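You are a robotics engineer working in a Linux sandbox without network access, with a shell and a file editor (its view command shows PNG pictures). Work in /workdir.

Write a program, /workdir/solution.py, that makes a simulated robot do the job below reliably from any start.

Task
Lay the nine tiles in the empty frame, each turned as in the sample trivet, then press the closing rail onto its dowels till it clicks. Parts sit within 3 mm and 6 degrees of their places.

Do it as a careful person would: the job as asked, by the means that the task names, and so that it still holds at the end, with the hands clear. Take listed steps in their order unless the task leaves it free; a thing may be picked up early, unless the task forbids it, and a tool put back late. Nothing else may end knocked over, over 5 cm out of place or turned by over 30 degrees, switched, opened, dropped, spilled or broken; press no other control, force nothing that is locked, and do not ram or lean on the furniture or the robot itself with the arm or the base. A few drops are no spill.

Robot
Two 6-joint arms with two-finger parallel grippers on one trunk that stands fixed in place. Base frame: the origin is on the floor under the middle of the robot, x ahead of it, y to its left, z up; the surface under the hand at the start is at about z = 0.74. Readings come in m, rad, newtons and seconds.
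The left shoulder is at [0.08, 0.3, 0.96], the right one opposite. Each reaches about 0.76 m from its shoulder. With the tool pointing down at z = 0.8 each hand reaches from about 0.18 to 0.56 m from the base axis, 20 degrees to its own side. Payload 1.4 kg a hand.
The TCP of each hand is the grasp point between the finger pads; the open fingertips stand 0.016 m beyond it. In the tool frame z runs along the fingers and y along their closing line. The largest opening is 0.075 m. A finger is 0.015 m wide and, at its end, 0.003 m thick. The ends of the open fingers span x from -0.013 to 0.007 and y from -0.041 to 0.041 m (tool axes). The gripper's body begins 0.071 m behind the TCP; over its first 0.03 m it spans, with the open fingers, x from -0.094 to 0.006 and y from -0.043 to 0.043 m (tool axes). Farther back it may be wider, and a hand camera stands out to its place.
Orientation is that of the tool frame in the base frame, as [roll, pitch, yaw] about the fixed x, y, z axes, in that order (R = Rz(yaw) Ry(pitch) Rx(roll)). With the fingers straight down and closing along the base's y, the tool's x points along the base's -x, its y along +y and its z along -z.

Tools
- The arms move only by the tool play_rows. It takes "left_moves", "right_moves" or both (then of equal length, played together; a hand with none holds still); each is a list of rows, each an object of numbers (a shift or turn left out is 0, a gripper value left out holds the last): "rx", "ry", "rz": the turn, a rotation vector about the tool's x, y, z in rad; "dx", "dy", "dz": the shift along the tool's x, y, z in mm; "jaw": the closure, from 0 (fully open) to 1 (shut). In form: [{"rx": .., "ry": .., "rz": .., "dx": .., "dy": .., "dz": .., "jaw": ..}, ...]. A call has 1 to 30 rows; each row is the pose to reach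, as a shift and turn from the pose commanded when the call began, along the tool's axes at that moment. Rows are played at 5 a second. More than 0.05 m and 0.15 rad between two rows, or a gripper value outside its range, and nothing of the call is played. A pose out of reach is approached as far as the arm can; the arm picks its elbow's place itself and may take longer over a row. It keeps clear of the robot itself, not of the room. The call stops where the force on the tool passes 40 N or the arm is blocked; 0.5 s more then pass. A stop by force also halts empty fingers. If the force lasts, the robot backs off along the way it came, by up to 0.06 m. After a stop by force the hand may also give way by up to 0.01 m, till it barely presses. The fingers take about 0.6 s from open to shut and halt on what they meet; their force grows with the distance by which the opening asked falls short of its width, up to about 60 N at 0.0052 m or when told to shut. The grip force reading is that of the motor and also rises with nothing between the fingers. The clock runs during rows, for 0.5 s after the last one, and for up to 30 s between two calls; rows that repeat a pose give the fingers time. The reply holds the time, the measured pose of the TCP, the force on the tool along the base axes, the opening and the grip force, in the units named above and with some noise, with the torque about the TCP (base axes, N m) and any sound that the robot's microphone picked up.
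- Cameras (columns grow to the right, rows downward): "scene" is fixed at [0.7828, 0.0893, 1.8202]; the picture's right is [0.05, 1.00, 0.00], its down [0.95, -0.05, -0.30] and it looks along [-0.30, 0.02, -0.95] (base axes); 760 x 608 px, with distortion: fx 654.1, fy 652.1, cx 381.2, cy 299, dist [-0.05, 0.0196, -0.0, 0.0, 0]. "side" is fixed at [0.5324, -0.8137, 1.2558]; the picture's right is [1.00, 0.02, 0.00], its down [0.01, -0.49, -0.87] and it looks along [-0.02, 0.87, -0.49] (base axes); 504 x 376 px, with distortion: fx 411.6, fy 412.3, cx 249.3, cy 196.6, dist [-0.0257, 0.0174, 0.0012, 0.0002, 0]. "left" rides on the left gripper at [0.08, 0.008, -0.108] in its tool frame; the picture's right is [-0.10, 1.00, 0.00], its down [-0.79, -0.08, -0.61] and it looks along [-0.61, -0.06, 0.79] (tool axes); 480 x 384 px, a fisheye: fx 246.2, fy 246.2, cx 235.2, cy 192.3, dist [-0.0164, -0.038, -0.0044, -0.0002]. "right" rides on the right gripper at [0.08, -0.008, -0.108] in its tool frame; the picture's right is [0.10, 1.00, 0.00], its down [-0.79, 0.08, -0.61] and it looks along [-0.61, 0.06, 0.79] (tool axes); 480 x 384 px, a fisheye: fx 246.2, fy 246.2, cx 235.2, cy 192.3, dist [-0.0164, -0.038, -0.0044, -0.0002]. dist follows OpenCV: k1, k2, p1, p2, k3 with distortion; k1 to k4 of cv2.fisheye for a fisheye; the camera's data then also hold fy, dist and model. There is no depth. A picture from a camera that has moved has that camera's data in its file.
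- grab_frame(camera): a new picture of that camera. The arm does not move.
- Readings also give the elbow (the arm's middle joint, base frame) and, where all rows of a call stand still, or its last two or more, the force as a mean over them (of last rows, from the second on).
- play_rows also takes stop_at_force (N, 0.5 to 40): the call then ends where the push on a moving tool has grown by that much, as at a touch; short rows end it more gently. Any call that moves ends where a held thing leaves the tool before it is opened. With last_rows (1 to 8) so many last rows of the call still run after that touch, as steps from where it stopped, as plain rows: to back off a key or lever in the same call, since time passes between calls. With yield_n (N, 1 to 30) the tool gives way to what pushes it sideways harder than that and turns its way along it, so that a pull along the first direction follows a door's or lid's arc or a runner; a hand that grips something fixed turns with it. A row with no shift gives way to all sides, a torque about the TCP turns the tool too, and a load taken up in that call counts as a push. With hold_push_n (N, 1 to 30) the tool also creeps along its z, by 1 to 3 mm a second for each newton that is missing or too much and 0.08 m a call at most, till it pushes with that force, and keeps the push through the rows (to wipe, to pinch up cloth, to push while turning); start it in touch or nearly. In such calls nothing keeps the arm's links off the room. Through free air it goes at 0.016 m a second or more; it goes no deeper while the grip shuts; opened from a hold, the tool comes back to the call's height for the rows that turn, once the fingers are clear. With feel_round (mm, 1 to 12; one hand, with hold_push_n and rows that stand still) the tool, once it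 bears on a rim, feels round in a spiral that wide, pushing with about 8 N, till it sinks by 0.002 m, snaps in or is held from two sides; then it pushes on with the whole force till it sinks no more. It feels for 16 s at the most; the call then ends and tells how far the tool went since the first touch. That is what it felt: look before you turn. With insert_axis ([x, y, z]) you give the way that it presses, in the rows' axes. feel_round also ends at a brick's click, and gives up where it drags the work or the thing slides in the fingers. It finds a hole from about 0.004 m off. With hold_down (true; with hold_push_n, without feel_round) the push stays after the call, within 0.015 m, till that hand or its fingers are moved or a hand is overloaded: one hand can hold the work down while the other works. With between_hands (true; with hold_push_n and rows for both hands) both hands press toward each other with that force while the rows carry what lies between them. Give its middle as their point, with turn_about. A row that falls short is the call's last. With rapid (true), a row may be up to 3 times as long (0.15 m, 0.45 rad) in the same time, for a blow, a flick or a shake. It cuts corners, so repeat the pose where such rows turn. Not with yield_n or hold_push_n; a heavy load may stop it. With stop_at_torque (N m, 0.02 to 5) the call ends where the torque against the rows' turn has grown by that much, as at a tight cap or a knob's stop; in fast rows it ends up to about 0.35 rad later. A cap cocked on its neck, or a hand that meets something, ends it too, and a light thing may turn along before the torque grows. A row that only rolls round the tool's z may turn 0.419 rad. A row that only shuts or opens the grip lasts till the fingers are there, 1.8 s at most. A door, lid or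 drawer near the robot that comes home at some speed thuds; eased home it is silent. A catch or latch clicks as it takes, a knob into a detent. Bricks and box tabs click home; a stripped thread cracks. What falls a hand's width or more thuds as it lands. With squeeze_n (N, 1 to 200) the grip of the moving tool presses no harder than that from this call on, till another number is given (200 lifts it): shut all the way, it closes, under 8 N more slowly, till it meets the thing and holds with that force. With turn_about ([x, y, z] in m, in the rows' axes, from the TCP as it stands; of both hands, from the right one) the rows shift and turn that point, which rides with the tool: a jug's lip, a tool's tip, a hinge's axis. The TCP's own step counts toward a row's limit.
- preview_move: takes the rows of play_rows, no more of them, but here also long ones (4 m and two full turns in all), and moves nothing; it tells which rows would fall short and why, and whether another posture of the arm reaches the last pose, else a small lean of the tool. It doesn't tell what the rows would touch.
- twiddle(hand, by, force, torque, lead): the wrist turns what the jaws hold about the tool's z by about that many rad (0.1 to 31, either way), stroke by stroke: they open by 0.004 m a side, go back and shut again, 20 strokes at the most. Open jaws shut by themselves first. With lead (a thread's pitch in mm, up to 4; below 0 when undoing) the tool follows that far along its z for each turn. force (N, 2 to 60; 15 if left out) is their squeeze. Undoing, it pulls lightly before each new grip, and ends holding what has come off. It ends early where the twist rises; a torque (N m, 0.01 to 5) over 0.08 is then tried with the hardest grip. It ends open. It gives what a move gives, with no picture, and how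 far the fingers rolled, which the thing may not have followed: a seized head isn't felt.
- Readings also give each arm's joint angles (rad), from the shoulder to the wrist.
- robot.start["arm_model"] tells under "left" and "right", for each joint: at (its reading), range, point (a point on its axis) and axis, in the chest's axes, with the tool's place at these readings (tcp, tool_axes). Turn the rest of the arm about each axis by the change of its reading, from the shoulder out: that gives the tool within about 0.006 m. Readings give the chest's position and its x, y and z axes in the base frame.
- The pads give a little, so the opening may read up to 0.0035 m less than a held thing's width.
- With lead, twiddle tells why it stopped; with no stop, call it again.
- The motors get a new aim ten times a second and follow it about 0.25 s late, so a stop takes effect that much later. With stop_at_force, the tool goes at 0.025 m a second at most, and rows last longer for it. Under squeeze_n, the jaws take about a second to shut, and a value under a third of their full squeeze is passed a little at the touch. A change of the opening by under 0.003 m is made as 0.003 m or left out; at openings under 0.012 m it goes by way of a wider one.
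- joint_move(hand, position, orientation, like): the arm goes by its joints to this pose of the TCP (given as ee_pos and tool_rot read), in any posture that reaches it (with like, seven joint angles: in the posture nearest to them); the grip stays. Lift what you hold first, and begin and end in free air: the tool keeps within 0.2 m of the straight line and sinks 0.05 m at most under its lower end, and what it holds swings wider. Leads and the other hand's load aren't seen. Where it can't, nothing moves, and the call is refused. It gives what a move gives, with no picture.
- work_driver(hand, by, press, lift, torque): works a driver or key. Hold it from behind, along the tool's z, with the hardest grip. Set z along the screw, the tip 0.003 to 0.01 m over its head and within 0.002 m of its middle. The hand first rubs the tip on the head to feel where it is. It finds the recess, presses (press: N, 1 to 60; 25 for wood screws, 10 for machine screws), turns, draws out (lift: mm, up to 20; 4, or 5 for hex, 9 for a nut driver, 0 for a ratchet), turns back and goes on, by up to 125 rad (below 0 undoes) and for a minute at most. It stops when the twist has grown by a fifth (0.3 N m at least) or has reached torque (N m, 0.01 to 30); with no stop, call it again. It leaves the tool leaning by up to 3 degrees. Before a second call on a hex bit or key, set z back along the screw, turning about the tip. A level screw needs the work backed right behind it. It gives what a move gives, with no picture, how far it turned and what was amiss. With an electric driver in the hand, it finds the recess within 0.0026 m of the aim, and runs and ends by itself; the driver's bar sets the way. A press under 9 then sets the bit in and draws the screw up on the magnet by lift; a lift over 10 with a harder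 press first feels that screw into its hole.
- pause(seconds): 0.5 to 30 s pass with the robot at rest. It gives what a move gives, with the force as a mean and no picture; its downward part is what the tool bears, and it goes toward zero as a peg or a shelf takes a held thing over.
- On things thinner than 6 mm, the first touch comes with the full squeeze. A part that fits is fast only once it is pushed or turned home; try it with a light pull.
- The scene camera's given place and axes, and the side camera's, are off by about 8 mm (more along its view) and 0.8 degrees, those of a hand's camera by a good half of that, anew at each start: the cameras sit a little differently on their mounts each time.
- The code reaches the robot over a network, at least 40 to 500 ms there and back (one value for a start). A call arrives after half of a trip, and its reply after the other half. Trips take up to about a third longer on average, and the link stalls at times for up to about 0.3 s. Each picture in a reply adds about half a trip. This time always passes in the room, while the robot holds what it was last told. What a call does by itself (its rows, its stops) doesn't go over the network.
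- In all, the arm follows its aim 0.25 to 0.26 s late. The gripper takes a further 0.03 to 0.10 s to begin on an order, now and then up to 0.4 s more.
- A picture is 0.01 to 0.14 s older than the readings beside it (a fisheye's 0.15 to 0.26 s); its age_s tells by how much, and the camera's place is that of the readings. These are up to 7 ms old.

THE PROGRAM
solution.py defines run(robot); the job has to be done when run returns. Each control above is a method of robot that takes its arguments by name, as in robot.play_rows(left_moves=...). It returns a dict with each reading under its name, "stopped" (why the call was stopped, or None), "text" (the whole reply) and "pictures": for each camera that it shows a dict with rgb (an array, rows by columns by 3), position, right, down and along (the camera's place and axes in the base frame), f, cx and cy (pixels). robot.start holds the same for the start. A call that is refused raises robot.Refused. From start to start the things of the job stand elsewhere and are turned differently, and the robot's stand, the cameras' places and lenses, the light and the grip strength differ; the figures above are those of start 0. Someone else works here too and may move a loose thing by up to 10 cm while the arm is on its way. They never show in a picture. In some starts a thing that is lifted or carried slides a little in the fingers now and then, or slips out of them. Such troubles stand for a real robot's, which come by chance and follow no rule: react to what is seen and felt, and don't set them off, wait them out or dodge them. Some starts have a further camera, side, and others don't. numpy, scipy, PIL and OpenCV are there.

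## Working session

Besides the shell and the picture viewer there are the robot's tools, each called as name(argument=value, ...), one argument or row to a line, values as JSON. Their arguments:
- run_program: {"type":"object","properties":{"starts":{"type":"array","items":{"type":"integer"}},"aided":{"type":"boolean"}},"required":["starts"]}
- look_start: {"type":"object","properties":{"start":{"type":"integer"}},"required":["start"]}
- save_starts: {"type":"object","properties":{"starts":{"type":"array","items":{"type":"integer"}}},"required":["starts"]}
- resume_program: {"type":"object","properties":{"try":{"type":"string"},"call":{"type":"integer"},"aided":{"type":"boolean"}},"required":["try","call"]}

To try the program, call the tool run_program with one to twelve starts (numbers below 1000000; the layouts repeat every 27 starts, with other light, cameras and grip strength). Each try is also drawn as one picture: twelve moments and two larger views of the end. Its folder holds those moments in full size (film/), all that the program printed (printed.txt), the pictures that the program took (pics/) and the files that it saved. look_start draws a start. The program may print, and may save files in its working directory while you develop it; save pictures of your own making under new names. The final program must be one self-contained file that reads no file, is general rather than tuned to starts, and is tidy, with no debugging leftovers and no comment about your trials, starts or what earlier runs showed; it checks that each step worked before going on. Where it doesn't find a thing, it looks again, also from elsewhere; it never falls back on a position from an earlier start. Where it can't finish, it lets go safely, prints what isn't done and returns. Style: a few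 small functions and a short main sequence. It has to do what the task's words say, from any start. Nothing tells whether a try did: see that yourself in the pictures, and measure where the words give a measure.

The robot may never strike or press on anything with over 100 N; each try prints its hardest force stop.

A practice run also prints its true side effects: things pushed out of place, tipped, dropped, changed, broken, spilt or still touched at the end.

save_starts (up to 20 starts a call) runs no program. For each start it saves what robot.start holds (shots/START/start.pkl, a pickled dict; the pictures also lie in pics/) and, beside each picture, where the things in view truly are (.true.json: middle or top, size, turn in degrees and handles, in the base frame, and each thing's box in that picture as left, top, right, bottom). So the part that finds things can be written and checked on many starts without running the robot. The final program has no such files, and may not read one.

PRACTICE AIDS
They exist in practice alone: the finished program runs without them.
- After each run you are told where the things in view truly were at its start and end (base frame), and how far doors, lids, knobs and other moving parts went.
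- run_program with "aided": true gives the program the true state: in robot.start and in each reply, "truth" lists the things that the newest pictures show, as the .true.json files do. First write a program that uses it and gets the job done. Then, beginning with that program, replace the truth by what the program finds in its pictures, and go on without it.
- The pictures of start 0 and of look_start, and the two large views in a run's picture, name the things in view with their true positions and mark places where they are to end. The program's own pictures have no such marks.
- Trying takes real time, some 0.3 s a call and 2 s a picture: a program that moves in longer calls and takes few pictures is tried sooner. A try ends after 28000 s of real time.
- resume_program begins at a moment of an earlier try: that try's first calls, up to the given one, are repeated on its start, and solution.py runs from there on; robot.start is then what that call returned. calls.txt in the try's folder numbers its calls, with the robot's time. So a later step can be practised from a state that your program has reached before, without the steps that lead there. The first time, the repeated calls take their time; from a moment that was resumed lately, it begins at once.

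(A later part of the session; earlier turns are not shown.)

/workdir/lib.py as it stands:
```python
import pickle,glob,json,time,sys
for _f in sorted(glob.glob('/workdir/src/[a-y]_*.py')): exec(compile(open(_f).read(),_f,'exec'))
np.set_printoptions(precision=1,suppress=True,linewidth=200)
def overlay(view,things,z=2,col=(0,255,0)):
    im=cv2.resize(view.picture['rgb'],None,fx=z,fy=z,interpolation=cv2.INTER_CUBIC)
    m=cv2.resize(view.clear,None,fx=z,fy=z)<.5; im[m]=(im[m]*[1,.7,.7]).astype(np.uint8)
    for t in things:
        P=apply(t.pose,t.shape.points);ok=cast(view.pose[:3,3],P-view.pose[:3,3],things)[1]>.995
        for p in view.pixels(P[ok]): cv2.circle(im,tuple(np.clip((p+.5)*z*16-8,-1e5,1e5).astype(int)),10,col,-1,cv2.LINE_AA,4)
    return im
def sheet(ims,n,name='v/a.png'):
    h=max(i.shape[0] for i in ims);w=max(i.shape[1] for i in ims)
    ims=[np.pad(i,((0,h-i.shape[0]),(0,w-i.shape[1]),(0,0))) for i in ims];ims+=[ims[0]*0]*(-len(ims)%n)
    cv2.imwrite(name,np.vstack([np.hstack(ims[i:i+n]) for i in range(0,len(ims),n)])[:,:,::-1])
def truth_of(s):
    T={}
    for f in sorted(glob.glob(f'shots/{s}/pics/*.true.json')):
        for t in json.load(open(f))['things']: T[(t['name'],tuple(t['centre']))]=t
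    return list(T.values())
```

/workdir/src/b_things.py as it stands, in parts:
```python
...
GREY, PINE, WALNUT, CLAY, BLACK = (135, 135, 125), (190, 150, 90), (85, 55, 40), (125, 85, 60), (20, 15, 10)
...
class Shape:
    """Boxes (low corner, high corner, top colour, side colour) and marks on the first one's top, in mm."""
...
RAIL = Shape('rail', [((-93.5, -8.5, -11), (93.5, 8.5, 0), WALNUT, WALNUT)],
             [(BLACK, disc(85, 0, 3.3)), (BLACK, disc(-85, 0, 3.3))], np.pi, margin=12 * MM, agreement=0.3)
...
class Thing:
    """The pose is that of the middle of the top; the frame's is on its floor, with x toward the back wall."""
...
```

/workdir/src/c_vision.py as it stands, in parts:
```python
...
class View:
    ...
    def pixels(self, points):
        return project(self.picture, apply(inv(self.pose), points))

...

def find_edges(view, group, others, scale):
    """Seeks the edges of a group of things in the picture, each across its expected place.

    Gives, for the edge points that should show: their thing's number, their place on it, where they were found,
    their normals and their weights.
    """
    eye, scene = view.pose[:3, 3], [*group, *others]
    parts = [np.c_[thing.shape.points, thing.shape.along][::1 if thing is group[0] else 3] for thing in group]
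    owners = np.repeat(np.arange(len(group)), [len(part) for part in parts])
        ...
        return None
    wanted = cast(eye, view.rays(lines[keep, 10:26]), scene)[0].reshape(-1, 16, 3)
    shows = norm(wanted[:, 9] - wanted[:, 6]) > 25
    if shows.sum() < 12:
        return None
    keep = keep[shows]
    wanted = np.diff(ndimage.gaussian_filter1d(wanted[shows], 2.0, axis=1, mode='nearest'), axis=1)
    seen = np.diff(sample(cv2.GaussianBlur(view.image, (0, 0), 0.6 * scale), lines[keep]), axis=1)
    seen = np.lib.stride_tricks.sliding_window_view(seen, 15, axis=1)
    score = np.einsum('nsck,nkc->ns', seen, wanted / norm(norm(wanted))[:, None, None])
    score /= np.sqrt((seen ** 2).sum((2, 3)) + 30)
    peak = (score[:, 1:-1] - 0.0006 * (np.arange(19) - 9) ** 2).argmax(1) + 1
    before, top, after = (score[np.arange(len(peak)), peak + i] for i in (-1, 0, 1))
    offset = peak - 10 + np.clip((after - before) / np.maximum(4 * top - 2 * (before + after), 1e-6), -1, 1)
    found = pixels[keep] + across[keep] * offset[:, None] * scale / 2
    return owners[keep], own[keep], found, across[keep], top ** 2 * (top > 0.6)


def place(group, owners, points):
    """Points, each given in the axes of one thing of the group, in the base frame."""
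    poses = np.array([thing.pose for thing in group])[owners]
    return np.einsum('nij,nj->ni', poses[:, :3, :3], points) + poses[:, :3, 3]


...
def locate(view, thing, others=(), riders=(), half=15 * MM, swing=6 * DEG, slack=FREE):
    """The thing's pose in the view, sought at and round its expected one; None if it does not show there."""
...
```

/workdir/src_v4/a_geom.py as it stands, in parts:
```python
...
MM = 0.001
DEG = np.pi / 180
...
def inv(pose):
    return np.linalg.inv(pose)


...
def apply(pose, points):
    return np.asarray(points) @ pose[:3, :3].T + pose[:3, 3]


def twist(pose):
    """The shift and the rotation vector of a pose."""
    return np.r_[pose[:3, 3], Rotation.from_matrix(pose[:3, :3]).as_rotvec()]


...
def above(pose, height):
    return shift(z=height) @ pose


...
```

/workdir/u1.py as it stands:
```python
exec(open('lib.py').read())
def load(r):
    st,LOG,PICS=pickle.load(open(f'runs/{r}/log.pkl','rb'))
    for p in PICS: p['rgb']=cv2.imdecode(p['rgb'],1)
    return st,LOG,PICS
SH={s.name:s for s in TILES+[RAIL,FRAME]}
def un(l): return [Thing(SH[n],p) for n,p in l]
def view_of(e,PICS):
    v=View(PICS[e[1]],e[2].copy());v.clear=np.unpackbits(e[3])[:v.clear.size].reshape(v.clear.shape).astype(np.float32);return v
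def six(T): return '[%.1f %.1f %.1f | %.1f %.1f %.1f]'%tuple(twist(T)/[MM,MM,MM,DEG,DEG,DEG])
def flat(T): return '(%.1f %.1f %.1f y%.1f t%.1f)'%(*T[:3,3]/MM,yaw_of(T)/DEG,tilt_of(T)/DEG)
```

```bash
cd /workdir; cp -r src src_v5; cat > t31.py <<'E'
exec(open('u1.py').read())
EDGE = Shape('rail', [((-93.5, -5.5, -17), (93.5, 5.5, 0), WALNUT, WALNUT)], period=np.pi, margin=12 * MM, agreement=0.3)
AG=[0];_fit=fit
def fit(*a,**k):
    r=_fit(*a,**k);AG.append(r[1]);return r
for r in sys.argv[1:]:
    st,LOG,PICS=load(r)
    for e in LOG:
        if e[0]=='locate' and e[4][0][0]=='rail' and abs(e[7]-.025)<1e-6:
            v=view_of(e,PICS);th=un(e[4])[0];out=[]
            for t in (th,Thing(EDGE,above(th.pose,6*MM))):
                AG.clear();p=locate(v,t,un(e[5]),half=25*MM,swing=8*DEG)
                out.append('%.2f %s'%(max(AG),six(inv(t.pose)@p) if p is not None else '-'))
            print(r,e[1],'%-45s %s'%tuple(out),flush=True)
E
(timeout 550 python3 t31.py 020_start75 > v/o1.txt &) ; timeout 550 python3 t31.py 020_start{54,55,56,59,61,68,71,72,73,77,79} > v/o2.txt; cat v/o1.txt v/o2.txt
```

```text
020_start75 154 1.00 [-5.5 -1.5 -10.1 | -0.5 -0.2 -0.3]       1.00 [5.0 -11.0 5.9 | -1.6 0.3 0.0]
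020_start75 155 1.00 [-1.5 1.9 0.8 | 0.7 1.0 0.7]             1.00 [5.4 -4.8 8.1 | -0.8 0.9 0.7]
020_start75 158 0.60 [36.7 -8.7 -19.8 | -1.6 -11.5 2.5]       0.98 [7.7 -6.5 1.1 | -0.6 -0.2 2.5]
020_start75 159 0.47 [5.6 2.7 12.2 | 0.9 5.0 -0.2]            0.38 [1.9 0.9 21.1 | -2.4 0.7 0.1]
020_start75 162 0.53 [45.9 -12.8 -29.4 | -2.4 -13.1 2.3]      0.97 [6.3 -11.0 -13.3 | -1.1 -5.2 2.4]
020_start75 163 0.54 [2.2 1.5 14.4 | 0.1 8.5 -0.2]            0.74 [2.7 0.7 16.2 | 0.0 9.0 -0.1]
020_start75 166 0.66 [45.1 -14.0 -61.2 | -1.4 -3.4 0.9]       1.00 [5.6 -11.6 -11.2 | -0.4 -4.6 0.9]
020_start75 167 0.42 [-16.1 3.1 20.4 | 0.4 -0.9 -0.3]         0.66 [-33.1 1.6 38.7 | -4.2 -0.2 -0.2]
020_start75 170 0.60 [42.3 -10.9 -55.8 | 0.4 -3.2 1.6]        0.97 [4.8 -11.3 -11.3 | -0.6 -4.7 1.5]
020_start75 171 0.49 [38.6 6.1 10.9 | 2.3 -3.4 -1.2]          0.75 [25.9 3.1 27.8 | -3.6 -1.8 -0.8]
020_start75 174 0.39 [40.2 -13.0 -25.9 | -0.5 -10.8 0.8]      0.92 [5.0 -12.1 -11.7 | -0.6 -4.6 1.3]
020_start75 175 0.55 [-26.2 2.1 14.4 | -2.3 1.8 -2.4]         0.68 [-34.1 0.8 17.2 | -1.8 5.9 -0.1]
020_start75 178 0.36 [-0.5 -7.7 -3.3 | 0.3 -4.9 1.6]          0.95 [5.5 -11.0 -11.2 | -0.1 -4.6 1.5]
020_start75 179 0.45 [38.8 1.5 -21.5 | -1.0 -8.6 0.4]         0.93 [6.6 -0.9 -6.7 | -0.6 -0.1 -0.1]
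020_start75 182 0.41 [24.9 -2.5 -27.9 | 4.0 -11.0 -1.2]       0.84 [4.8 -3.4 -7.6 | 0.6 0.8 0.3]
020_start75 183 0.39 [11.0 5.0 1.5 | -1.9 3.1 0.4]            0.67 [12.8 6.2 -3.7 | -2.3 4.1 -1.8]
020_start75 186 0.44 [24.7 -8.0 -37.3 | -0.0 -16.5 -0.6]      1.00 [-4.7 -6.5 -12.5 | -0.3 -2.4 0.3]
020_start75 189 0.44 [24.0 -8.3 -39.0 | -0.4 -17.5 -2.3]      0.99 [-3.1 -7.1 -14.4 | -0.4 -3.0 -1.0]
020_start75 192 0.56 [28.2 -5.4 -43.0 | 0.8 -18.7 -0.1]       1.00 [-3.4 -6.4 -14.2 | 0.2 -2.8 -0.5]
020_start75 195 0.40 [22.7 -7.1 -38.1 | -0.5 -16.8 -2.5]      0.96 [-3.6 -6.1 -14.1 | 0.0 -2.9 -1.0]
020_start75 196 0.29 -                                        0.35 [11.6 -2.1 27.5 | 3.5 -2.0 0.9]
020_start75 199 0.49 [34.0 -3.8 -38.6 | 0.8 -14.2 -0.5]       0.99 [-3.6 -5.8 -13.7 | -0.6 -2.6 -0.9]
020_start75 200 0.37 [-15.7 -4.0 14.9 | 0.6 0.8 -1.0]         0.35 [1.5 -2.3 13.3 | -1.5 0.3 -3.7]
020_start75 203 0.42 [44.2 2.8 -42.3 | 3.0 -14.7 0.7]         0.91 [11.2 -1.6 -19.6 | 2.7 -2.5 0.6]
020_start75 204 0.43 [-3.0 -3.2 12.7 | -2.9 5.8 -3.0]         0.60 [-0.2 -1.3 7.3 | -3.5 6.9 -3.5]
020_start54 144 0.90 [-2.8 -2.4 0.3 | 0.4 2.6 0.0]            0.69 [-5.5 -4.9 -4.6 | -0.7 1.9 0.0]
020_start54 145 0.90 [-0.5 0.2 -1.3 | 0.7 -0.4 -0.0]          0.84 [-34.2 -0.8 17.4 | -7.9 2.0 0.3]
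020_start55 145 0.76 [8.1 -6.1 2.3 | -0.9 0.7 -0.5]           0.52 [7.9 -9.1 -3.7 | 0.2 0.5 -0.6]
020_start55 146 0.70 [0.5 -1.3 0.8 | 0.6 0.3 -0.2]            0.54 [0.5 -4.3 -5.7 | -0.4 0.1 -0.2]
020_start56 131 0.69 [1.1 0.5 2.4 | 0.9 3.7 0.6]              0.57 [-1.1 -2.4 -5.5 | 0.1 0.6 0.7]
020_start56 132 0.71 [-0.3 0.3 0.8 | 0.4 1.6 -0.1]            0.46 [-4.2 -2.5 -0.6 | -0.0 1.9 -0.3]
020_start56 135 0.64 [1.0 1.1 2.5 | 0.3 2.3 -0.0]             0.54 [-3.6 -1.8 1.6 | -0.4 3.1 -0.1]
020_start56 136 0.70 [-1.5 0.2 0.1 | -1.3 0.4 0.0]            0.58 [-11.2 -2.7 -1.7 | -0.1 -1.0 0.0]
020_start59 155 0.74 [-0.0 0.4 1.0 | -0.5 2.2 0.1]            0.44 [-0.9 3.4 -6.0 | -0.8 1.4 -0.0]
020_start59 156 0.75 [-0.8 -0.4 0.5 | -0.3 0.6 0.0]           0.44 [4.2 2.8 -7.3 | -0.8 1.9 0.1]
020_start59 215 0.89 [0.6 -0.7 4.1 | -0.4 3.0 -0.2]           0.51 [-0.4 -3.8 -4.8 | 0.1 0.6 -0.1]
020_start59 216 0.86 [-0.4 -1.6 -0.1 | 1.2 0.3 -0.1]          0.50 [1.8 -0.4 8.9 | -13.8 8.8 1.0]
020_start61 136 0.78 [0.6 -0.1 0.1 | 0.5 1.6 0.1]             0.58 [-4.8 -3.2 -2.6 | 0.6 0.3 0.1]
020_start61 137 0.78 [0.5 -1.2 1.5 | 0.1 0.7 -0.2]            0.44 [-6.1 -4.0 1.2 | -0.2 1.0 -0.3]
020_start68 162 0.73 [9.5 -7.1 1.9 | 0.6 1.3 -0.0]            0.53 [9.4 -10.1 -4.2 | 0.3 1.2 -0.1]
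020_start68 163 0.80 [0.7 -0.4 0.5 | -0.3 0.6 0.1]            0.51 [-1.7 -3.3 -2.3 | 0.2 1.2 -0.0]
020_start71 154 0.95 [5.5 -2.6 1.5 | -0.4 0.8 0.3]            0.61 [-11.6 -2.9 27.4 | -0.2 0.3 0.3]
020_start71 155 0.89 [1.1 -1.4 -1.3 | 0.6 -0.0 0.1]           0.65 [-12.8 -4.4 19.9 | -0.3 -0.7 0.0]
020_start71 158 0.96 [0.6 -1.4 1.1 | 0.6 0.7 0.1]             0.61 [-14.2 -1.0 12.0 | -10.0 6.3 1.5]
020_start71 159 0.93 [1.9 0.7 -2.0 | -1.1 -0.6 -0.1]          0.66 [-17.1 -2.5 15.5 | -2.6 -0.2 0.0]
020_start71 163 0.83 [5.0 -3.1 6.0 | 2.2 2.5 -0.6]            0.69 [-38.4 -1.9 34.8 | 8.5 -0.5 -0.2]
020_start71 164 0.75 [-0.3 0.8 -1.5 | 2.1 -0.6 0.2]           0.33 [-6.0 4.6 2.0 | 1.7 2.7 -0.4]
020_start71 235 0.83 [1.9 -0.7 3.5 | 2.8 1.5 -0.6]            0.66 [-33.9 -0.1 26.0 | 11.4 2.5 -0.9]
020_start71 236 0.76 [-0.8 1.5 -0.3 | -1.4 0.1 0.1]           0.30 -
020_start72 156 0.93 [1.1 1.6 2.0 | 0.6 3.3 0.2]              0.83 [-38.5 1.6 28.2 | -10.9 2.8 0.6]
020_start72 157 0.77 [-1.2 -0.1 -0.8 | -0.1 -0.1 0.0]         0.34 [-8.1 -3.5 8.1 | -2.2 6.1 0.4]
020_start73 169 0.94 [1.6 1.4 2.1 | 0.3 2.5 0.3]              0.70 [1.4 -1.6 -6.3 | -0.1 0.9 0.2]
020_start73 170 0.93 [0.8 -0.3 -1.1 | -0.0 -0.3 -0.2]         0.55 [1.4 -3.2 -3.4 | -0.0 2.1 -0.3]
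020_start77 143 0.82 [1.2 1.4 1.8 | 0.3 2.2 0.3]              0.29 -
020_start77 144 0.80 [-0.9 -0.1 0.9 | 0.4 0.7 -0.0]           0.59 [-28.5 -0.3 22.6 | -9.6 4.1 0.8]
020_start79 143 0.78 [-0.8 4.6 0.4 | -1.1 3.3 0.8]            0.60 [-30.4 2.3 30.0 | -11.1 6.5 2.0]
020_start79 144 0.79 [-1.4 -0.9 -0.7 | 0.7 -0.2 -0.1]         0.62 [7.4 -3.1 33.8 | -5.2 3.1 0.5]
```

```bash
cd /workdir; cat > t32.py <<'E'
exec(open('u1.py').read())
ims=[]
for a in sys.argv[1:]:
    r,ns=a.split(':');st,LOG,PICS=load(r)
    for n in map(int,ns.split(',')):
        e=[e for e in LOG if e[0]=='locate' and e[1]==n][0];v=view_of(e,PICS);th=un(e[4])[0];th.pose=e[10]
        v.picture['rgb']=(255*(v.picture['rgb']/255)**.7).astype(np.uint8)
        im=overlay(v,[th],z=4)
        px=v.pixels(apply(th.pose,th.shape.points));u=int(np.clip(np.median(px[:,0]),60,420)*4)
        ims.append(im[:1250,u-240:u+240])
sheet(ims,4)
E
timeout 200 python3 t32.py 020_start56:131,132,136 020_start77:143; grep -h '"rail' -A12 shots/2/pics/000_scene.true.json | tr -d ' \n' | cut -c1-400
```

```text
(no output)
```

View /workdir/v/a.png

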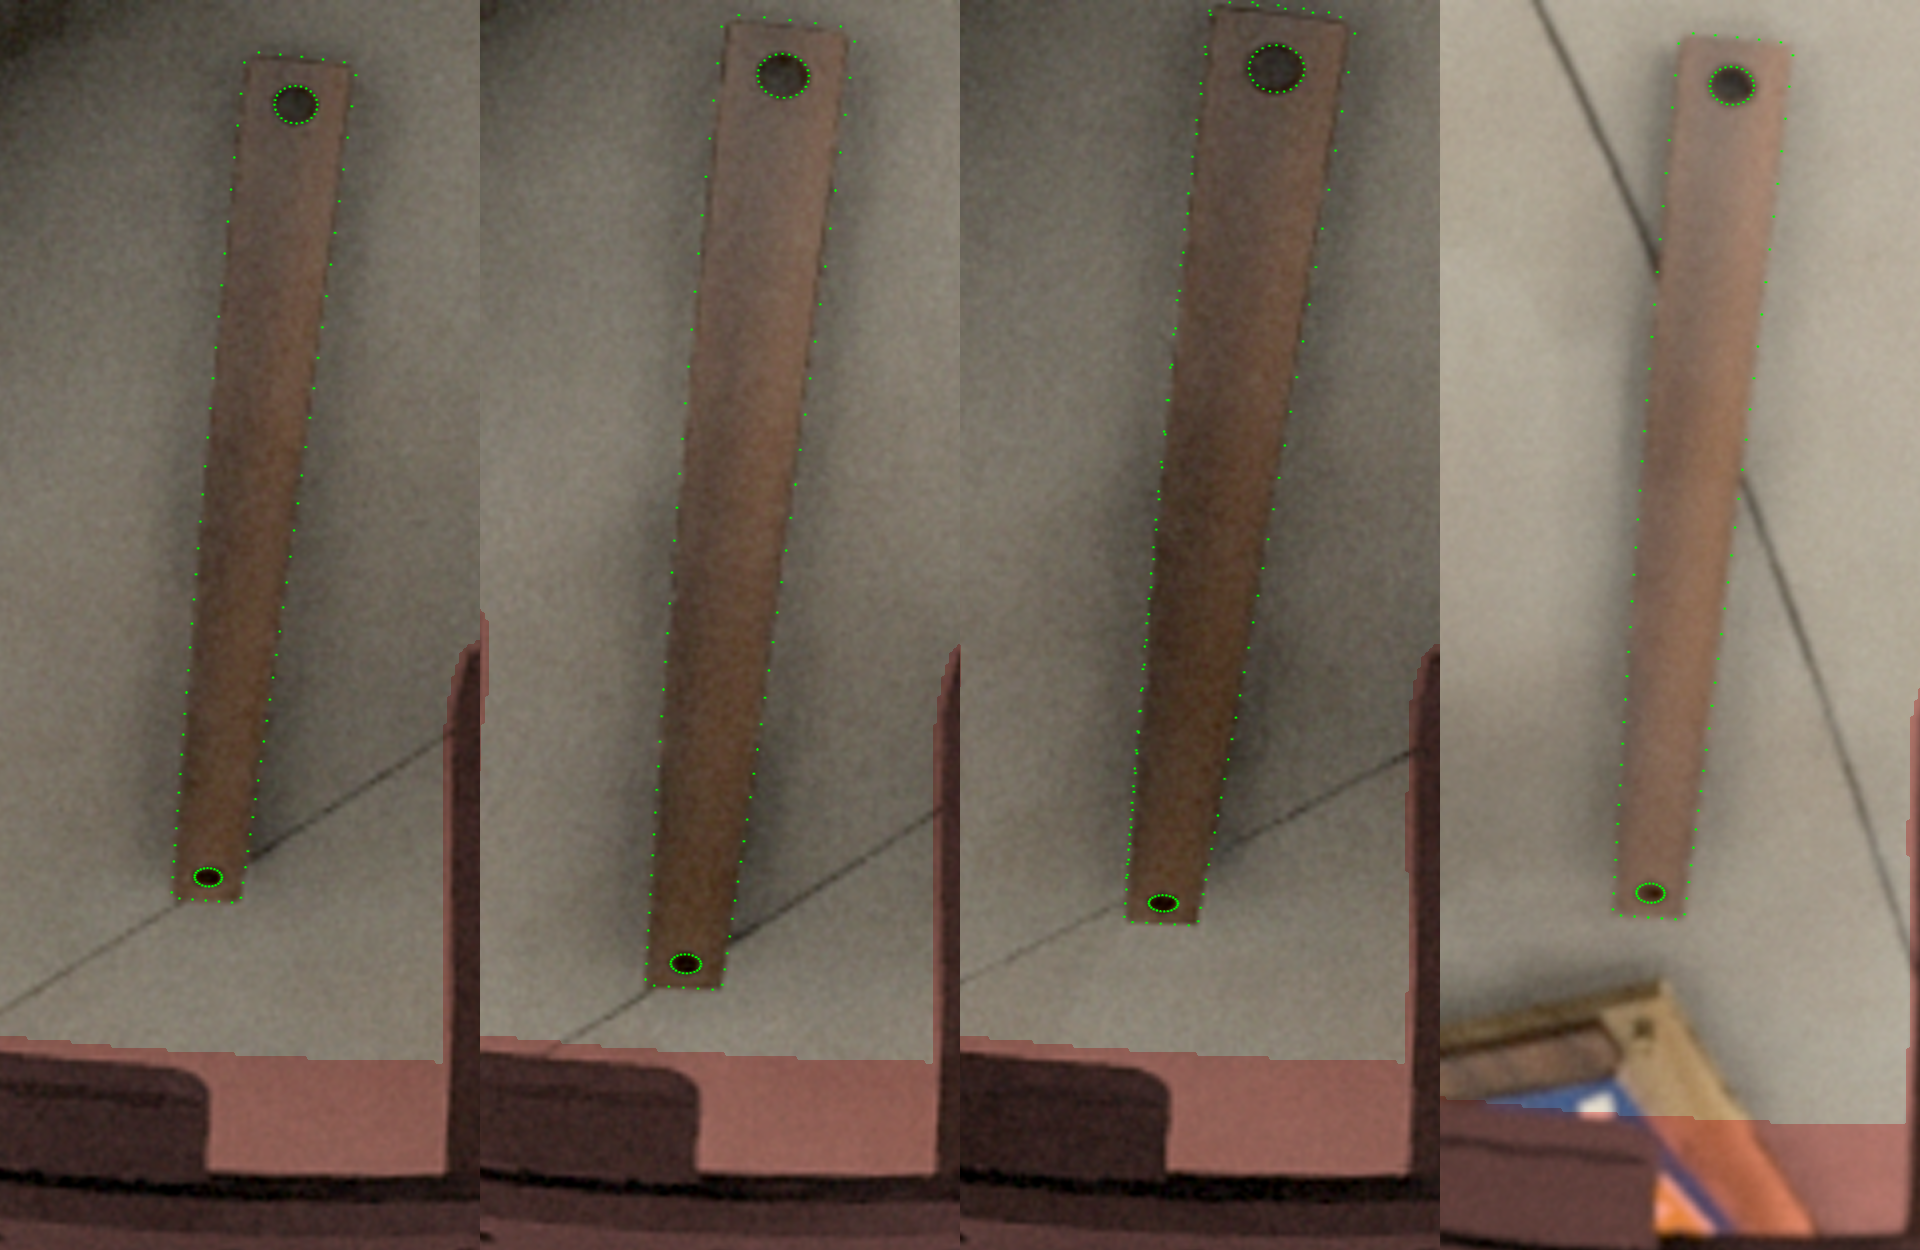

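```bash
cd /workdir; cat > t33.py <<'E'
exec(open('u1.py').read())
src=open('src/c_vision.py').read()
i=src.index('def find_edges');j=src.index('def place(')
exec(src[i:j].replace("    seen = np.lib","    seen, wanted = seen * TINT, wanted * TINT\n    seen = np.lib"))
T=[(1,1,1),(.5,2,1),(.25,2,1),(.15,2,1.),(.0,2,1)]
res=[]
for r in sys.argv[1:]:
    st,LOG,PICS=load(r);k=0
    for e in LOG:
        if e[0]=='locate' and e[4][0][0]=='rail' and abs(e[7]-.025)<1e-6 and e[10] is not None:
            k+=1
            if k%2==0: continue
            v=view_of(e,PICS);th=un(e[4])[0];out=[];row=[]
            for TINT in np.array(T,np.float32):
                p,ag=fit(v,Thing(RAIL,e[10]),un(e[5]));d=twist(inv(th.pose)@p)/[MM,MM,MM,DEG,DEG,DEG]
                out.append('%.2f z%5.1f p%5.1f'%(ag,d[2],d[4]));row.append((ag,d[2],d[4]))
            print(r,e[1],' | '.join(out),flush=True);res.append(row)
print(np.round(100*np.mean(res,0)),np.round(100*np.std(res,0)))
E
timeout 550 python3 t33.py 020_start{54,55,56,59,61,68,71,72,73,77,79}
```

```text
020_start54 144 0.91 z  0.6 p  2.8 | 0.99 z -1.9 p  1.5 | 1.00 z -3.7 p  0.5 | 0.96 z -4.4 p  0.1 | 0.93 z -4.8 p -0.2
020_start55 145 0.76 z  2.4 p  0.7 | 0.83 z  1.8 p  0.4 | 0.97 z  1.1 p  0.0 | 0.96 z  0.6 p -0.2 | 0.94 z  0.4 p -0.4
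020_start56 131 0.69 z  4.4 p  5.0 | 0.71 z  1.4 p  3.2 | 0.73 z -0.4 p  2.1 | 0.74 z -1.2 p  1.6 | 0.72 z -1.6 p  1.3
020_start56 135 0.66 z  3.0 p  2.6 | 0.72 z  0.4 p  1.4 | 0.75 z -1.4 p  0.4 | 0.71 z -2.1 p  0.0 | 0.66 z -2.7 p -0.3
020_start59 155 0.75 z  1.3 p  2.4 | 0.87 z -0.4 p  1.3 | 0.78 z -2.0 p  0.0 | 0.73 z -2.9 p -0.5 | 0.68 z -3.4 p -0.9
020_start59 215 0.89 z  4.6 p  3.3 | 0.80 z  1.0 p  1.0 | 0.74 z -0.5 p -0.0 | 0.71 z -0.9 p -0.2 | 0.68 z -0.9 p -0.3
020_start61 136 0.78 z  0.3 p  1.7 | 0.89 z -1.2 p  0.6 | 0.90 z -2.1 p -0.0 | 0.89 z -2.5 p -0.3 | 0.91 z -2.7 p -0.4
020_start68 162 0.73 z  2.1 p  1.4 | 0.85 z  1.1 p  0.9 | 0.96 z -0.5 p -0.1 | 0.93 z -1.0 p -0.4 | 0.92 z -1.3 p -0.6
020_start71 154 0.95 z  1.5 p  0.7 | 0.89 z  0.1 p  0.4 | 0.73 z -0.4 p  0.4 | 0.67 z -0.6 p  0.4 | 0.65 z -0.8 p  0.4
020_start71 158 0.95 z  1.1 p  0.7 | 0.85 z -0.4 p  0.4 | 0.78 z -0.8 p  0.3 | 0.72 z -1.0 p  0.3 | 0.66 z -1.1 p  0.3
020_start71 163 0.88 z  6.1 p  2.6 | 0.86 z  3.8 p  1.1 | 0.89 z  2.1 p  0.0 | 0.88 z  1.9 p -0.0 | 0.89 z  1.4 p -0.4
020_start71 235 0.85 z  3.4 p  1.4 | 0.82 z  1.4 p  0.3 | 0.83 z -0.5 p -0.7 | 0.85 z -1.3 p -1.2 | 0.85 z -1.8 p -1.5
020_start72 156 0.93 z  2.4 p  3.5 | 0.89 z -0.6 p  2.0 | 0.87 z -2.9 p  0.8 | 0.90 z -3.7 p  0.3 | 0.90 z -4.3 p -0.1
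020_start73 169 0.94 z  2.3 p  2.6 | 0.93 z -0.2 p  1.1 | 0.83 z -2.4 p -0.2 | 0.79 z -3.3 p -0.8 | 0.79 z -3.7 p -1.0
020_start77 143 0.82 z  2.1 p  2.4 | 0.89 z  0.1 p  1.2 | 0.87 z -0.9 p  0.5 | 0.83 z -1.3 p  0.3 | 0.80 z -1.6 p  0.1
020_start79 143 0.80 z  0.8 p  3.6 | 0.84 z -1.3 p  2.3 | 0.86 z -3.5 p  0.9 | 0.89 z -4.5 p  0.0 | 0.84 z -5.0 p -0.3
[[  83.  239.  234.]
 [  85.   32.  120.]
 [  84. -119.   30.]
 [  82. -177.   -5.]
 [  80. -213.  -26.]] [[  9. 155. 114.]
 [  7. 137.  76.]
 [  8. 151.  60.]
 [  9. 169.  59.]
 [ 11. 175.  61.]]
```

```bash
cd /workdir; cat > t34.py <<'E'
exec(open('u1.py').read())
src=open('src/c_vision.py').read()
i=src.index('def find_edges');j=src.index('def place(')
exec(src[i:j].replace("    seen = np.lib","    seen, wanted = seen * TINT, wanted * TINT\n    seen = np.lib"))
T=[(1,1,1),(.5,2,1),(.3,2,1)]
for r in sys.argv[1:]:
    st,LOG,PICS=load(r);rows=[];print(r)
    for e in LOG:
        if e[0]=='locate' and e[4][0][0]=='rail' and abs(e[7]-.025)>1e-6 and e[10] is not None:
            v=view_of(e,PICS);th=un(e[4])[0];out=[];row=[]
            held=abs(e[7]-.012)<1e-6
            if held and e[9][2]<1e-4 and len(rows)>=8: continue
            for TINT in np.array(T,np.float32):
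                p,ag=fit(v,Thing(RAIL,th.pose),un(e[5]),slack=e[9]);d=twist(inv(e[10])@p)/[MM,MM,MM,DEG,DEG,DEG]
                out.append('%.2f %-36s'%(ag,six(inv(e[10])@p)));row.append((ag,*twist(inv(v.pose)@p)[:3]/MM))
            if held and e[9][2]<1e-4: rows.append(row)
            if not held or e[9][2]>1e-4 and e[1]%3==0: print('   ',e[1],'held' if held else 'seat',' '.join(out),flush=True)
    rows=np.array(rows);print('  known depth: ag',np.round(100*rows[:,:,0].mean(0)),'mean vs first',np.round(100*(rows[:,1:,1:]-rows[:,:1,1:]).mean(0)).tolist(),'scatter',np.round(100*np.diff(rows[:,:,1:],axis=0).std(0)).tolist())
E
(timeout 550 python3 t34.py 020_start{54,55,56,59,61} > v/o1.txt &) ; timeout 550 python3 t34.py 020_start{68,71,72,73,77,79} > v/o2.txt; cat v/o1.txt v/o2.txt
```

```text
020_start54
    147 held 0.60 [0.0 0.0 0.0 | -0.0 -0.0 0.0]        0.55 [0.1 0.1 -0.6 | -0.9 -0.3 -0.1]      0.48 [0.1 -0.0 -0.4 | 0.2 -0.2 -0.1]     
    153 seat 0.80 [0.0 0.0 0.0 | 0.0 -0.0 0.0]         0.67 [-0.0 0.0 -0.3 | -1.2 -0.0 -0.1]     0.60 [0.5 -0.2 -0.5 | -0.5 0.5 -0.3]     
    154 seat 0.42 [0.0 -0.0 -0.0 | 0.0 0.0 0.0]        0.46 [0.1 -0.2 -0.2 | 0.0 0.2 0.1]        0.33 [0.2 -0.2 -0.3 | 0.1 0.3 0.0]       
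  known depth: ag [58. 51. 44.] mean vs first [[-7.0, -3.0, -3.0], [-13.0, -4.0, -4.0]] scatter [[10.0, 54.0, 56.0], [7.0, 32.0, 32.0], [11.0, 48.0, 49.0]]
020_start55
    147 held 0.72 [11.5 0.2 -3.1 | 0.7 2.6 0.2]        0.66 [5.5 0.0 -2.1 | 0.3 1.0 0.0]         0.60 [5.6 -0.0 -2.4 | 0.4 0.8 0.0]       
    154 seat 0.86 [0.0 -0.0 0.0 | 0.0 0.0 -0.0]        0.81 [0.4 -0.0 0.1 | 0.6 0.4 -0.2]        0.79 [0.7 -0.0 0.1 | 0.8 0.8 -0.4]       
    158 seat 0.81 [0.0 -0.0 0.0 | -0.0 0.0 0.0]        0.73 [-1.0 0.3 -0.1 | -2.2 -1.0 0.3]      0.72 [-0.4 0.2 -0.3 | -2.2 -0.5 0.1]     
    159 seat 0.50 [0.0 0.0 0.0 | -0.0 -0.0 -0.0]       0.49 [0.5 -0.1 -0.1 | -0.2 0.5 -0.2]      0.47 [0.8 -0.1 -0.2 | -0.3 0.9 -0.3]     
  known depth: ag [71. 70. 63.] mean vs first [[-7.0, -7.0, -7.0], [-15.0, -2.0, -2.0]] scatter [[2.0, 27.0, 31.0], [5.0, 30.0, 35.0], [7.0, 31.0, 36.0]]
020_start56
    138 held 0.66 [0.0 0.0 0.0 | 0.0 -0.0 -0.0]        0.58 [0.3 0.1 -0.9 | -0.3 -0.5 -0.1]      0.51 [0.0 0.1 -0.5 | -0.6 -0.3 -0.2]     
    143 seat 0.78 [0.0 0.0 0.0 | 0.0 0.0 0.0]          0.58 [-0.0 -0.2 -0.1 | 0.8 -0.1 -0.0]     0.56 [0.4 0.3 1.2 | 0.8 1.2 -0.5]        
    144 seat 0.50 [0.0 0.0 0.0 | -0.0 0.0 0.0]         0.49 [0.5 0.0 -0.0 | -0.7 0.5 -0.2]       0.46 [0.1 -0.1 -0.2 | -0.8 0.0 -0.0]     
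  known depth: ag [62. 63. 61.] mean vs first [[-10.0, -8.0, -8.0], [-12.0, -7.0, -7.0]] scatter [[3.0, 23.0, 23.0], [6.0, 7.0, 8.0], [7.0, 19.0, 19.0]]
020_start59
    159 held 0.80 [0.0 0.0 0.0 | -0.0 -0.0 0.0]        0.74 [-0.1 -0.0 -0.3 | 0.1 -0.3 -0.0]     0.64 [-0.1 -0.0 -0.7 | -0.2 -0.4 -0.1]   
    186 held 0.66 [-0.0 -0.0 -0.0 | 0.0 -0.0 -0.0]     0.72 [-0.1 0.1 -0.6 | -0.6 -0.4 -0.1]     0.61 [-0.1 -0.0 -0.7 | -0.3 -0.5 -0.2]   
    201 held 0.77 [0.0 -0.0 0.0 | -0.0 0.0 0.0]        0.67 [0.0 0.0 -0.6 | 0.6 -0.3 -0.1]       0.59 [0.0 0.0 -0.7 | 0.3 -0.6 -0.1]      
    219 held 0.75 [0.0 0.0 -0.0 | -0.0 0.0 -0.0]       0.69 [-0.1 -0.0 -0.6 | 0.5 -0.4 -0.1]     0.60 [-0.2 -0.3 0.7 | 1.6 -2.0 -0.3]     
    223 seat 0.71 [0.0 0.0 0.0 | -0.0 -0.0 -0.0]       0.73 [-0.4 0.2 0.1 | -1.8 -0.2 0.1]       0.59 [-0.3 0.3 0.1 | -2.6 -0.1 0.1]      
    224 seat 0.46 [0.0 0.0 0.0 | 0.0 0.0 -0.0]         0.49 [-0.4 -0.2 -0.1 | -0.4 -0.4 0.1]     0.40 [-0.1 -0.2 -0.1 | -0.5 -0.1 0.1]    
  known depth: ag [65. 56. 41.] mean vs first [[-6.0, 3.0, 2.0], [-2.0, 3.0, 2.0]] scatter [[6.0, 33.0, 25.0], [2.0, 10.0, 7.0], [12.0, 9.0, 7.0]]
020_start61
    138 held 0.75 [0.0 -0.0 -0.0 | -0.0 0.0 -0.0]      0.74 [0.1 0.0 -0.2 | 0.1 -0.1 -0.0]       0.78 [0.8 0.0 -0.7 | 0.1 -0.1 0.0]       
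    144 seat 0.86 [0.0 0.0 0.0 | 0.0 -0.0 0.0]         0.83 [0.3 -0.0 -0.3 | -0.7 0.2 -0.1]      0.80 [0.7 -0.1 -0.4 | -0.6 0.6 -0.3]     
    145 seat 0.51 [0.0 -0.0 0.0 | -0.0 0.0 -0.0]       0.48 [1.1 0.0 0.0 | -0.4 1.1 -0.4]        0.46 [1.5 0.0 0.1 | -0.2 1.4 -0.5]       
  known depth: ag [73. 82. 73.] mean vs first [[-1.0, -1.0, -1.0], [-2.0, -1.0, -1.0]] scatter [[0.0, 0.0, 0.0], [1.0, 1.0, 1.0], [1.0, 2.0, 2.0]]
020_start68
    165 held 0.55 [0.0 0.0 0.0 | 0.0 0.0 0.0]          0.58 [-6.8 -0.5 3.8 | -0.2 -0.8 -0.0]     0.48 [-5.7 -0.4 3.3 | 0.0 -0.6 -0.0]     
    170 seat 0.81 [0.0 -0.0 0.0 | -0.0 0.0 0.0]        0.76 [0.3 -0.0 -0.2 | -0.4 0.3 -0.1]      0.71 [1.1 -0.2 -0.2 | 0.3 1.1 -0.4]      
    171 seat 0.48 [0.0 0.0 0.0 | 0.0 0.0 0.0]          0.49 [0.4 -0.0 0.0 | -0.3 0.4 -0.2]       0.47 [0.6 -0.1 -0.0 | -0.5 0.6 -0.2]     
  known depth: ag [68. 70. 68.] mean vs first [[-8.0, -6.0, -5.0], [-13.0, -17.0, -12.0]] scatter [[3.0, 45.0, 32.0], [7.0, 34.0, 24.0], [8.0, 36.0, 26.0]]
020_start71
    165 held 0.61 [0.0 0.0 0.0 | 0.0 0.0 -0.0]         0.66 [-7.2 0.1 1.0 | -0.0 -2.3 0.3]       0.63 [-6.3 0.1 0.3 | 0.3 -2.5 0.3]       
    198 held 0.73 [0.0 0.0 0.2 | 1.4 0.1 -0.0]         0.89 [-0.1 -0.0 -0.1 | 1.0 -0.1 0.0]      0.67 [-0.2 -0.0 -0.4 | 1.2 -0.4 0.1]     
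    237 held 0.72 [4.8 -0.1 -1.1 | -0.4 1.1 -0.1]      0.64 [-0.9 0.0 -0.1 | 0.5 -0.5 0.1]       0.65 [-0.3 -0.1 -0.7 | 0.3 -0.8 0.1]     
    243 seat 0.83 [0.0 0.0 0.0 | 0.0 0.0 0.0]          0.74 [-0.2 0.2 -0.2 | -1.9 -0.2 0.0]      0.74 [0.2 0.1 -0.2 | -1.9 0.1 -0.1]      
    244 seat 0.52 [-0.0 0.0 0.0 | 0.0 -0.0 0.0]        0.51 [0.2 -0.0 0.0 | -0.1 0.3 -0.1]       0.51 [0.2 -0.1 0.0 | 0.1 0.3 -0.2]       
  known depth: ag [71. 70. 54.] mean vs first [[2.0, -8.0, -6.0], [4.0, -12.0, -9.0]] scatter [[6.0, 26.0, 20.0], [6.0, 26.0, 19.0], [6.0, 24.0, 18.0]]
020_start72
    159 held 0.70 [0.0 -0.0 0.0 | 0.0 0.0 -0.0]        0.71 [0.9 0.2 -2.0 | -0.3 -0.9 -0.1]      0.60 [0.1 0.2 -1.8 | -0.4 -1.1 -0.2]     
    171 seat 0.63 [-0.0 0.0 0.0 | -0.0 0.0 -0.0]       0.67 [0.3 0.0 -0.1 | -0.5 0.3 -0.1]       0.66 [0.6 0.1 -0.1 | -1.0 0.6 -0.2]      
    172 seat 0.51 [0.0 0.0 0.0 | 0.0 0.0 0.0]          0.53 [-0.2 -0.1 -0.0 | -0.1 -0.2 0.2]     0.56 [-0.1 -0.2 -0.1 | 0.1 -0.1 0.2]     
  known depth: ag [72. 71. 66.] mean vs first [[-5.0, -14.0, -14.0], [-8.0, -30.0, -31.0]] scatter [[5.0, 15.0, 16.0], [6.0, 34.0, 35.0], [6.0, 41.0, 42.0]]
020_start73
    171 held 0.70 [-0.0 -0.0 0.0 | 0.0 -0.0 0.0]       0.68 [-0.2 0.0 -1.1 | -0.1 -0.8 -0.0]     0.72 [-0.4 0.1 -1.7 | 0.0 -1.2 0.0]      
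    186 held 0.73 [-0.0 0.0 -0.0 | -0.0 -0.0 -0.0]     0.74 [-0.0 0.1 -1.1 | 0.1 -0.6 -0.1]      0.61 [-0.1 -0.0 -0.8 | 1.0 -0.5 -0.1]    
    201 held 0.80 [0.0 0.0 0.0 | 0.0 -0.0 -0.0]        0.71 [-0.1 0.2 -1.3 | 0.9 -0.8 -0.1]      0.59 [-0.2 0.3 -2.2 | 1.4 -1.4 -0.2]     
    213 held 0.64 [-0.0 0.0 0.0 | 0.0 0.0 -0.0]        0.62 [-0.0 0.1 -0.6 | -1.6 -0.4 -0.1]     0.56 [-0.1 0.1 -1.4 | -2.4 -0.5 -0.2]    
    222 seat 0.80 [-0.0 0.0 0.0 | -0.0 0.0 -0.0]       0.72 [-0.2 -0.1 -0.1 | 0.1 -0.2 0.1]      0.41 [0.7 -0.6 -0.3 | 1.9 0.7 -0.2]      
    226 seat 0.72 [0.0 0.0 0.0 | -0.0 -0.0 0.0]        0.57 [-0.9 -0.2 -0.4 | -0.7 -1.0 0.5]     0.35 [-0.9 -0.3 -0.6 | -0.9 -1.1 0.5]    
    227 seat 0.70 [0.0 0.0 0.0 | -0.0 -0.0 0.0]        0.64 [-0.9 -0.0 -0.1 | -0.9 -0.8 0.4]     0.53 [-1.3 -0.1 -0.2 | -1.3 -1.3 0.6]    
    228 seat 0.48 [0.0 0.0 0.0 | 0.0 -0.0 0.0]         0.46 [-0.3 -0.1 -0.2 | -0.0 -0.3 0.2]     0.31 [-0.3 -0.5 -0.3 | 0.0 -0.3 0.4]     
  known depth: ag [59. 51. 35.] mean vs first [[-5.0, 0.0, 0.0], [11.0, 4.0, 3.0]] scatter [[8.0, 46.0, 34.0], [7.0, 27.0, 20.0], [71.0, 19.0, 14.0]]
020_start77
    147 held 0.66 [0.0 0.0 0.0 | 0.0 0.0 0.0]          0.70 [-0.2 0.0 -0.9 | 0.1 -0.7 0.0]       0.72 [-0.4 0.0 -1.4 | 0.0 -1.2 0.1]      
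    152 seat 0.67 [0.0 0.0 0.0 | -0.0 -0.0 0.0]        0.65 [-0.2 -0.1 -0.2 | -0.4 -0.2 0.1]     0.67 [-0.4 -0.2 -0.4 | -0.3 -0.3 0.2]    
    153 seat 0.81 [-0.0 0.0 -0.0 | 0.0 -0.0 0.0]       0.77 [-1.0 -0.3 -0.3 | 0.3 -0.9 0.4]      0.76 [-1.4 -0.4 -0.4 | 0.1 -1.4 0.6]     
    154 seat 0.50 [0.0 0.0 -0.0 | 0.0 -0.0 0.0]        0.44 [0.7 -0.0 -0.1 | -1.1 0.8 -0.2]      0.48 [0.9 -0.1 -0.2 | -1.2 0.9 -0.3]     
  known depth: ag [76. 79. 74.] mean vs first [[-5.0, -2.0, -2.0], [-8.0, -3.0, -2.0]] scatter [[2.0, 4.0, 3.0], [7.0, 5.0, 3.0], [10.0, 4.0, 3.0]]
020_start79
    147 held 0.78 [-0.0 -0.0 0.0 | 0.0 -0.0 -0.0]      0.77 [-0.1 0.1 -0.7 | 0.3 -0.5 -0.1]      0.66 [-0.2 0.1 -1.4 | 0.0 -1.1 -0.1]     
    153 seat 0.78 [-0.0 0.0 0.0 | 0.0 -0.0 0.0]        0.74 [-0.6 -0.1 -0.2 | 0.1 -0.6 0.3]      0.68 [-0.8 -0.2 -0.3 | -0.2 -0.7 0.4]    
    154 seat 0.48 [0.0 0.0 0.0 | -0.0 0.0 -0.0]        0.45 [1.0 -0.1 0.1 | -0.5 1.1 -0.2]       0.31 [1.3 -0.2 0.1 | -0.6 1.4 -0.2]      
  known depth: ag [61. 55. 48.] mean vs first [[-1.0, -22.0, -16.0], [-2.0, -31.0, -22.0]] scatter [[2.0, 13.0, 9.0], [6.0, 24.0, 18.0], [5.0, 9.0, 7.0]]
```

```bash
cd /workdir; for s in 54 55 56 59 61 68 71 72 73 77 79; do awk -v s=$s '/STEP set_rail/{f=1;n=0; printf "\n%s lean %s:", s,$12} /STEP (press|swing)/{f=0} f&&/ grip /{n++; if(n==1||n==4||n==5) printf " %s %s %s |", $3,$4,$5}' runs/020_start$s/printed.txt; done; echo; sed -n 420,446p runs/020_start56/printed.txt | cut -c1-150
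```

```text
54 lean 10: (0.5 -0.0 -5.0 | (0.0 -0.2 -3.1 | (1.2 -0.3 -3.1 |
55 lean 10: (6.0 0.1 -2.4 | (-0.5 -0.1 -0.7 | (-0.7 -0.1 -0.7 |
56 lean 0:
56 lean 10: (1.0 0.0 -1.7 | (0.6 -0.1 -0.6 | (1.2 -0.1 -0.6 |
59 lean 0: (-0.4 0.2 -6.8 | (-0.1 -0.1 -5.9 | (0.1 -0.2 -5.9 |
59 lean 0: (-0.5 0.0 -4.3 | (-0.2 -0.0 -2.7 | (-0.4 -0.1 -2.7 |
61 lean 0: (0.2 0.1 -5.3 | (-0.7 0.4 -5.6 | (-0.7 0.4 -5.6 |
68 lean 0: (-5.2 -0.3 -2.1 | (1.0 -0.4 -2.6 | (0.8 -0.4 -2.6 |
71 lean 0: (-6.0 0.5 -7.0 | (0.3 0.5 -7.2 | (-0.1 0.5 -7.2 |
71 lean 10: (3.7 0.4 -3.0 | (4.6 0.5 -2.7 | (4.5 0.5 -2.7 |
72 lean 10: (-3.6 0.1 -2.2 | (1.3 -0.0 -1.9 | (1.2 -0.1 -1.9 |
73 lean 0: (0.8 0.5 -7.1 | (0.7 0.5 -5.8 | (1.6 0.4 -5.8 |
77 lean 0: (-5.0 -0.2 -2.7 | (1.5 -0.1 -3.3 | (1.5 -0.2 -3.3 |
79 lean 0: (1.4 0.1 -3.3 | (1.3 -0.1 -1.8 | (1.1 -0.2 -1.8 |
  800     p135 rail ag 0.64 [1.0 1.1 2.5 | 0.3 2.3 -0.0]
  802     p136 rail ag 0.68 [-1.5 0.2 0.1 | -1.3 0.4 0.0]
  804    gap asked 41.0 got 41.0 F 0.0
  813     p137 rail ag 0.66 [-1.1 -0.0 -2.9 | -0.7 -1.7 -0.1]
  813    grip (1.0 0.0 -1.7 y9.1 t171.7) gap 15.8 F 30.7
  821     p138 rail ag 0.66 [0.3 -0.1 0.4 | 0.4 0.3 0.1]
  821    grip (0.7 0.1 -2.1 y3.1 t171.4) gap 15.8 F 31.0
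  821     p138 frame ag 0.93 [-5.1 7.5 0.7 | 2.2 0.4 0.2]
  821    held vs goal [22.1 -5.7 23.5 -2.5  0.1 -0.3]
  823     p139 rail ag 0.72 [-0.6 -0.1 0.6 | -0.1 0.4 -0.1]
  823    grip (1.3 0.2 -2.7 y4.2 t170.9) gap 15.8 F 30.8
  823     p139 frame ag 0.92 [0.0 0.6 -0.5 | 0.1 -0.1 -0.1]
  823    held vs goal [18.7 -2.8 13.1 -1.3 -0.2 -0.2]
  824     p140 rail ag 0.59 [0.7 0.3 0.0 | -0.0 0.2 -0.1]
  824    grip (0.6 -0.1 -0.6 y2.3 t172.0) gap 15.8 F 31.0
  824     p140 frame ag 0.98 [1.0 -0.2 2.1 | -0.1 -0.2 -0.0]
  824    held vs goal [14.8 -0.  14.8 -0.4  0.3 -0. ]
  831     p141 rail ag 0.59 [-0.6 0.0 -0.0 | -0.0 -0.2 -0.1]
  831    grip (1.2 -0.1 -0.6 y2.5 t172.2) gap 15.8 F 30.9
  831     p141 frame ag 0.94 [0.1 -0.9 -1.0 | 0.1 -0.0 -0.1]
  831    held vs goal [-0.6  0.3 15.5  0.5  0.3  0. ]
  833     p142 rail ag 0.67 [0.1 0.0 -0.0 | -0.0 0.2 -0.0]
  833    grip (1.1 -0.1 -0.6 y2.5 t172.0) gap 15.8 F 30.6
  833     p142 frame ag 0.95 [-0.7 0.6 -0.3 | -0.1 0.0 0.1]
  833    held vs goal [ 0.8  0.4  8.1  0.2 -0.1 -0.3]
  833    SEAT [-0.  -0.6  8.4 -0.   0.4  7.9] [7.9 8.4]
  835    gap asked 47.0 got 46.8 F 0.1
```

```bash
cd /workdir; cat runs/020_start*/printed.txt | awk '/STEP/{f=($3=="lay_tile"); n=0; lean=$13} f&&/ grip /{n++; if(n==1) print lean, $5}' | python3 -c "
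import sys,numpy as np,collections
d=collections.defaultdict(list)
for l in sys.stdin:
    a,b=l.split();d[a].append(float(b))
for k,v in d.items(): print(k,len(v),np.round(np.mean(v),1),np.sort(v))
"; for s in 59 71 73; do grep -h -E "mount" runs/020_start$s/printed.txt | head -8; done
```

```text
20 77 -6.3 [-7.5 -7.3 -7.1 -7.1 -7.1 -7.  -7.  -7.  -6.9 -6.9 -6.9 -6.8 -6.8 -6.8
 -6.8 -6.8 -6.8 -6.7 -6.7 -6.7 -6.7 -6.7 -6.7 -6.6 -6.6 -6.6 -6.6 -6.6
 -6.6 -6.6 -6.6 -6.6 -6.5 -6.5 -6.5 -6.5 -6.5 -6.5 -6.4 -6.4 -6.4 -6.4
 -6.4 -6.3 -6.3 -6.3 -6.3 -6.3 -6.3 -6.2 -6.2 -6.2 -6.1 -6.1 -6.1 -6.1
 -6.1 -6.  -6.  -6.  -5.9 -5.9 -5.9 -5.9 -5.8 -5.8 -5.8 -5.8 -5.7 -5.6
 -5.6 -5.4 -5.4 -5.2 -5.1 -4.9 -4.9]
10 6 -7.0 [-7.9 -7.9 -7.3 -7.2 -6.2 -5.3]
38 13 -4.8 [-5.9 -5.6 -5.4 -5.3 -5.1 -5.1 -5.1 -4.8 -4.7 -4.5 -3.7 -3.6 -3.1]
30 12 -5.4 [-6.4 -6.2 -6.2 -5.7 -5.7 -5.6 -5.6 -5.4 -5.3 -5.1 -4.7 -2.9]
   17 mount [-0.7  1.2  1.6] 0.56
   21 mount [-0.6  1.2  1.2] 0.72
   26 mount [-0.4  1.4  1.8] 0.63
   41 mount [-2.1 -1.5  2.1] 0.74
   46 mount [-2.1 -1.2  2.8] 0.69
   17 mount [-3.9 -0.3  9.9] 0.78
   21 mount [-4.2 -0.2 10. ] 0.79
   34 mount [-4.1  0.3  3.5] 0.70
   38 mount [-3.9  0.3  3.7] 0.67
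   14 mount [ 0.8 -0.6 -0.3] 0.68
   18 mount [ 0.5 -0.3  0.4] 0.68
   30 mount [-5.3  1.7 -5.6] 0.62
   34 mount [-5.9  1.4 -3.8] 0.62
```

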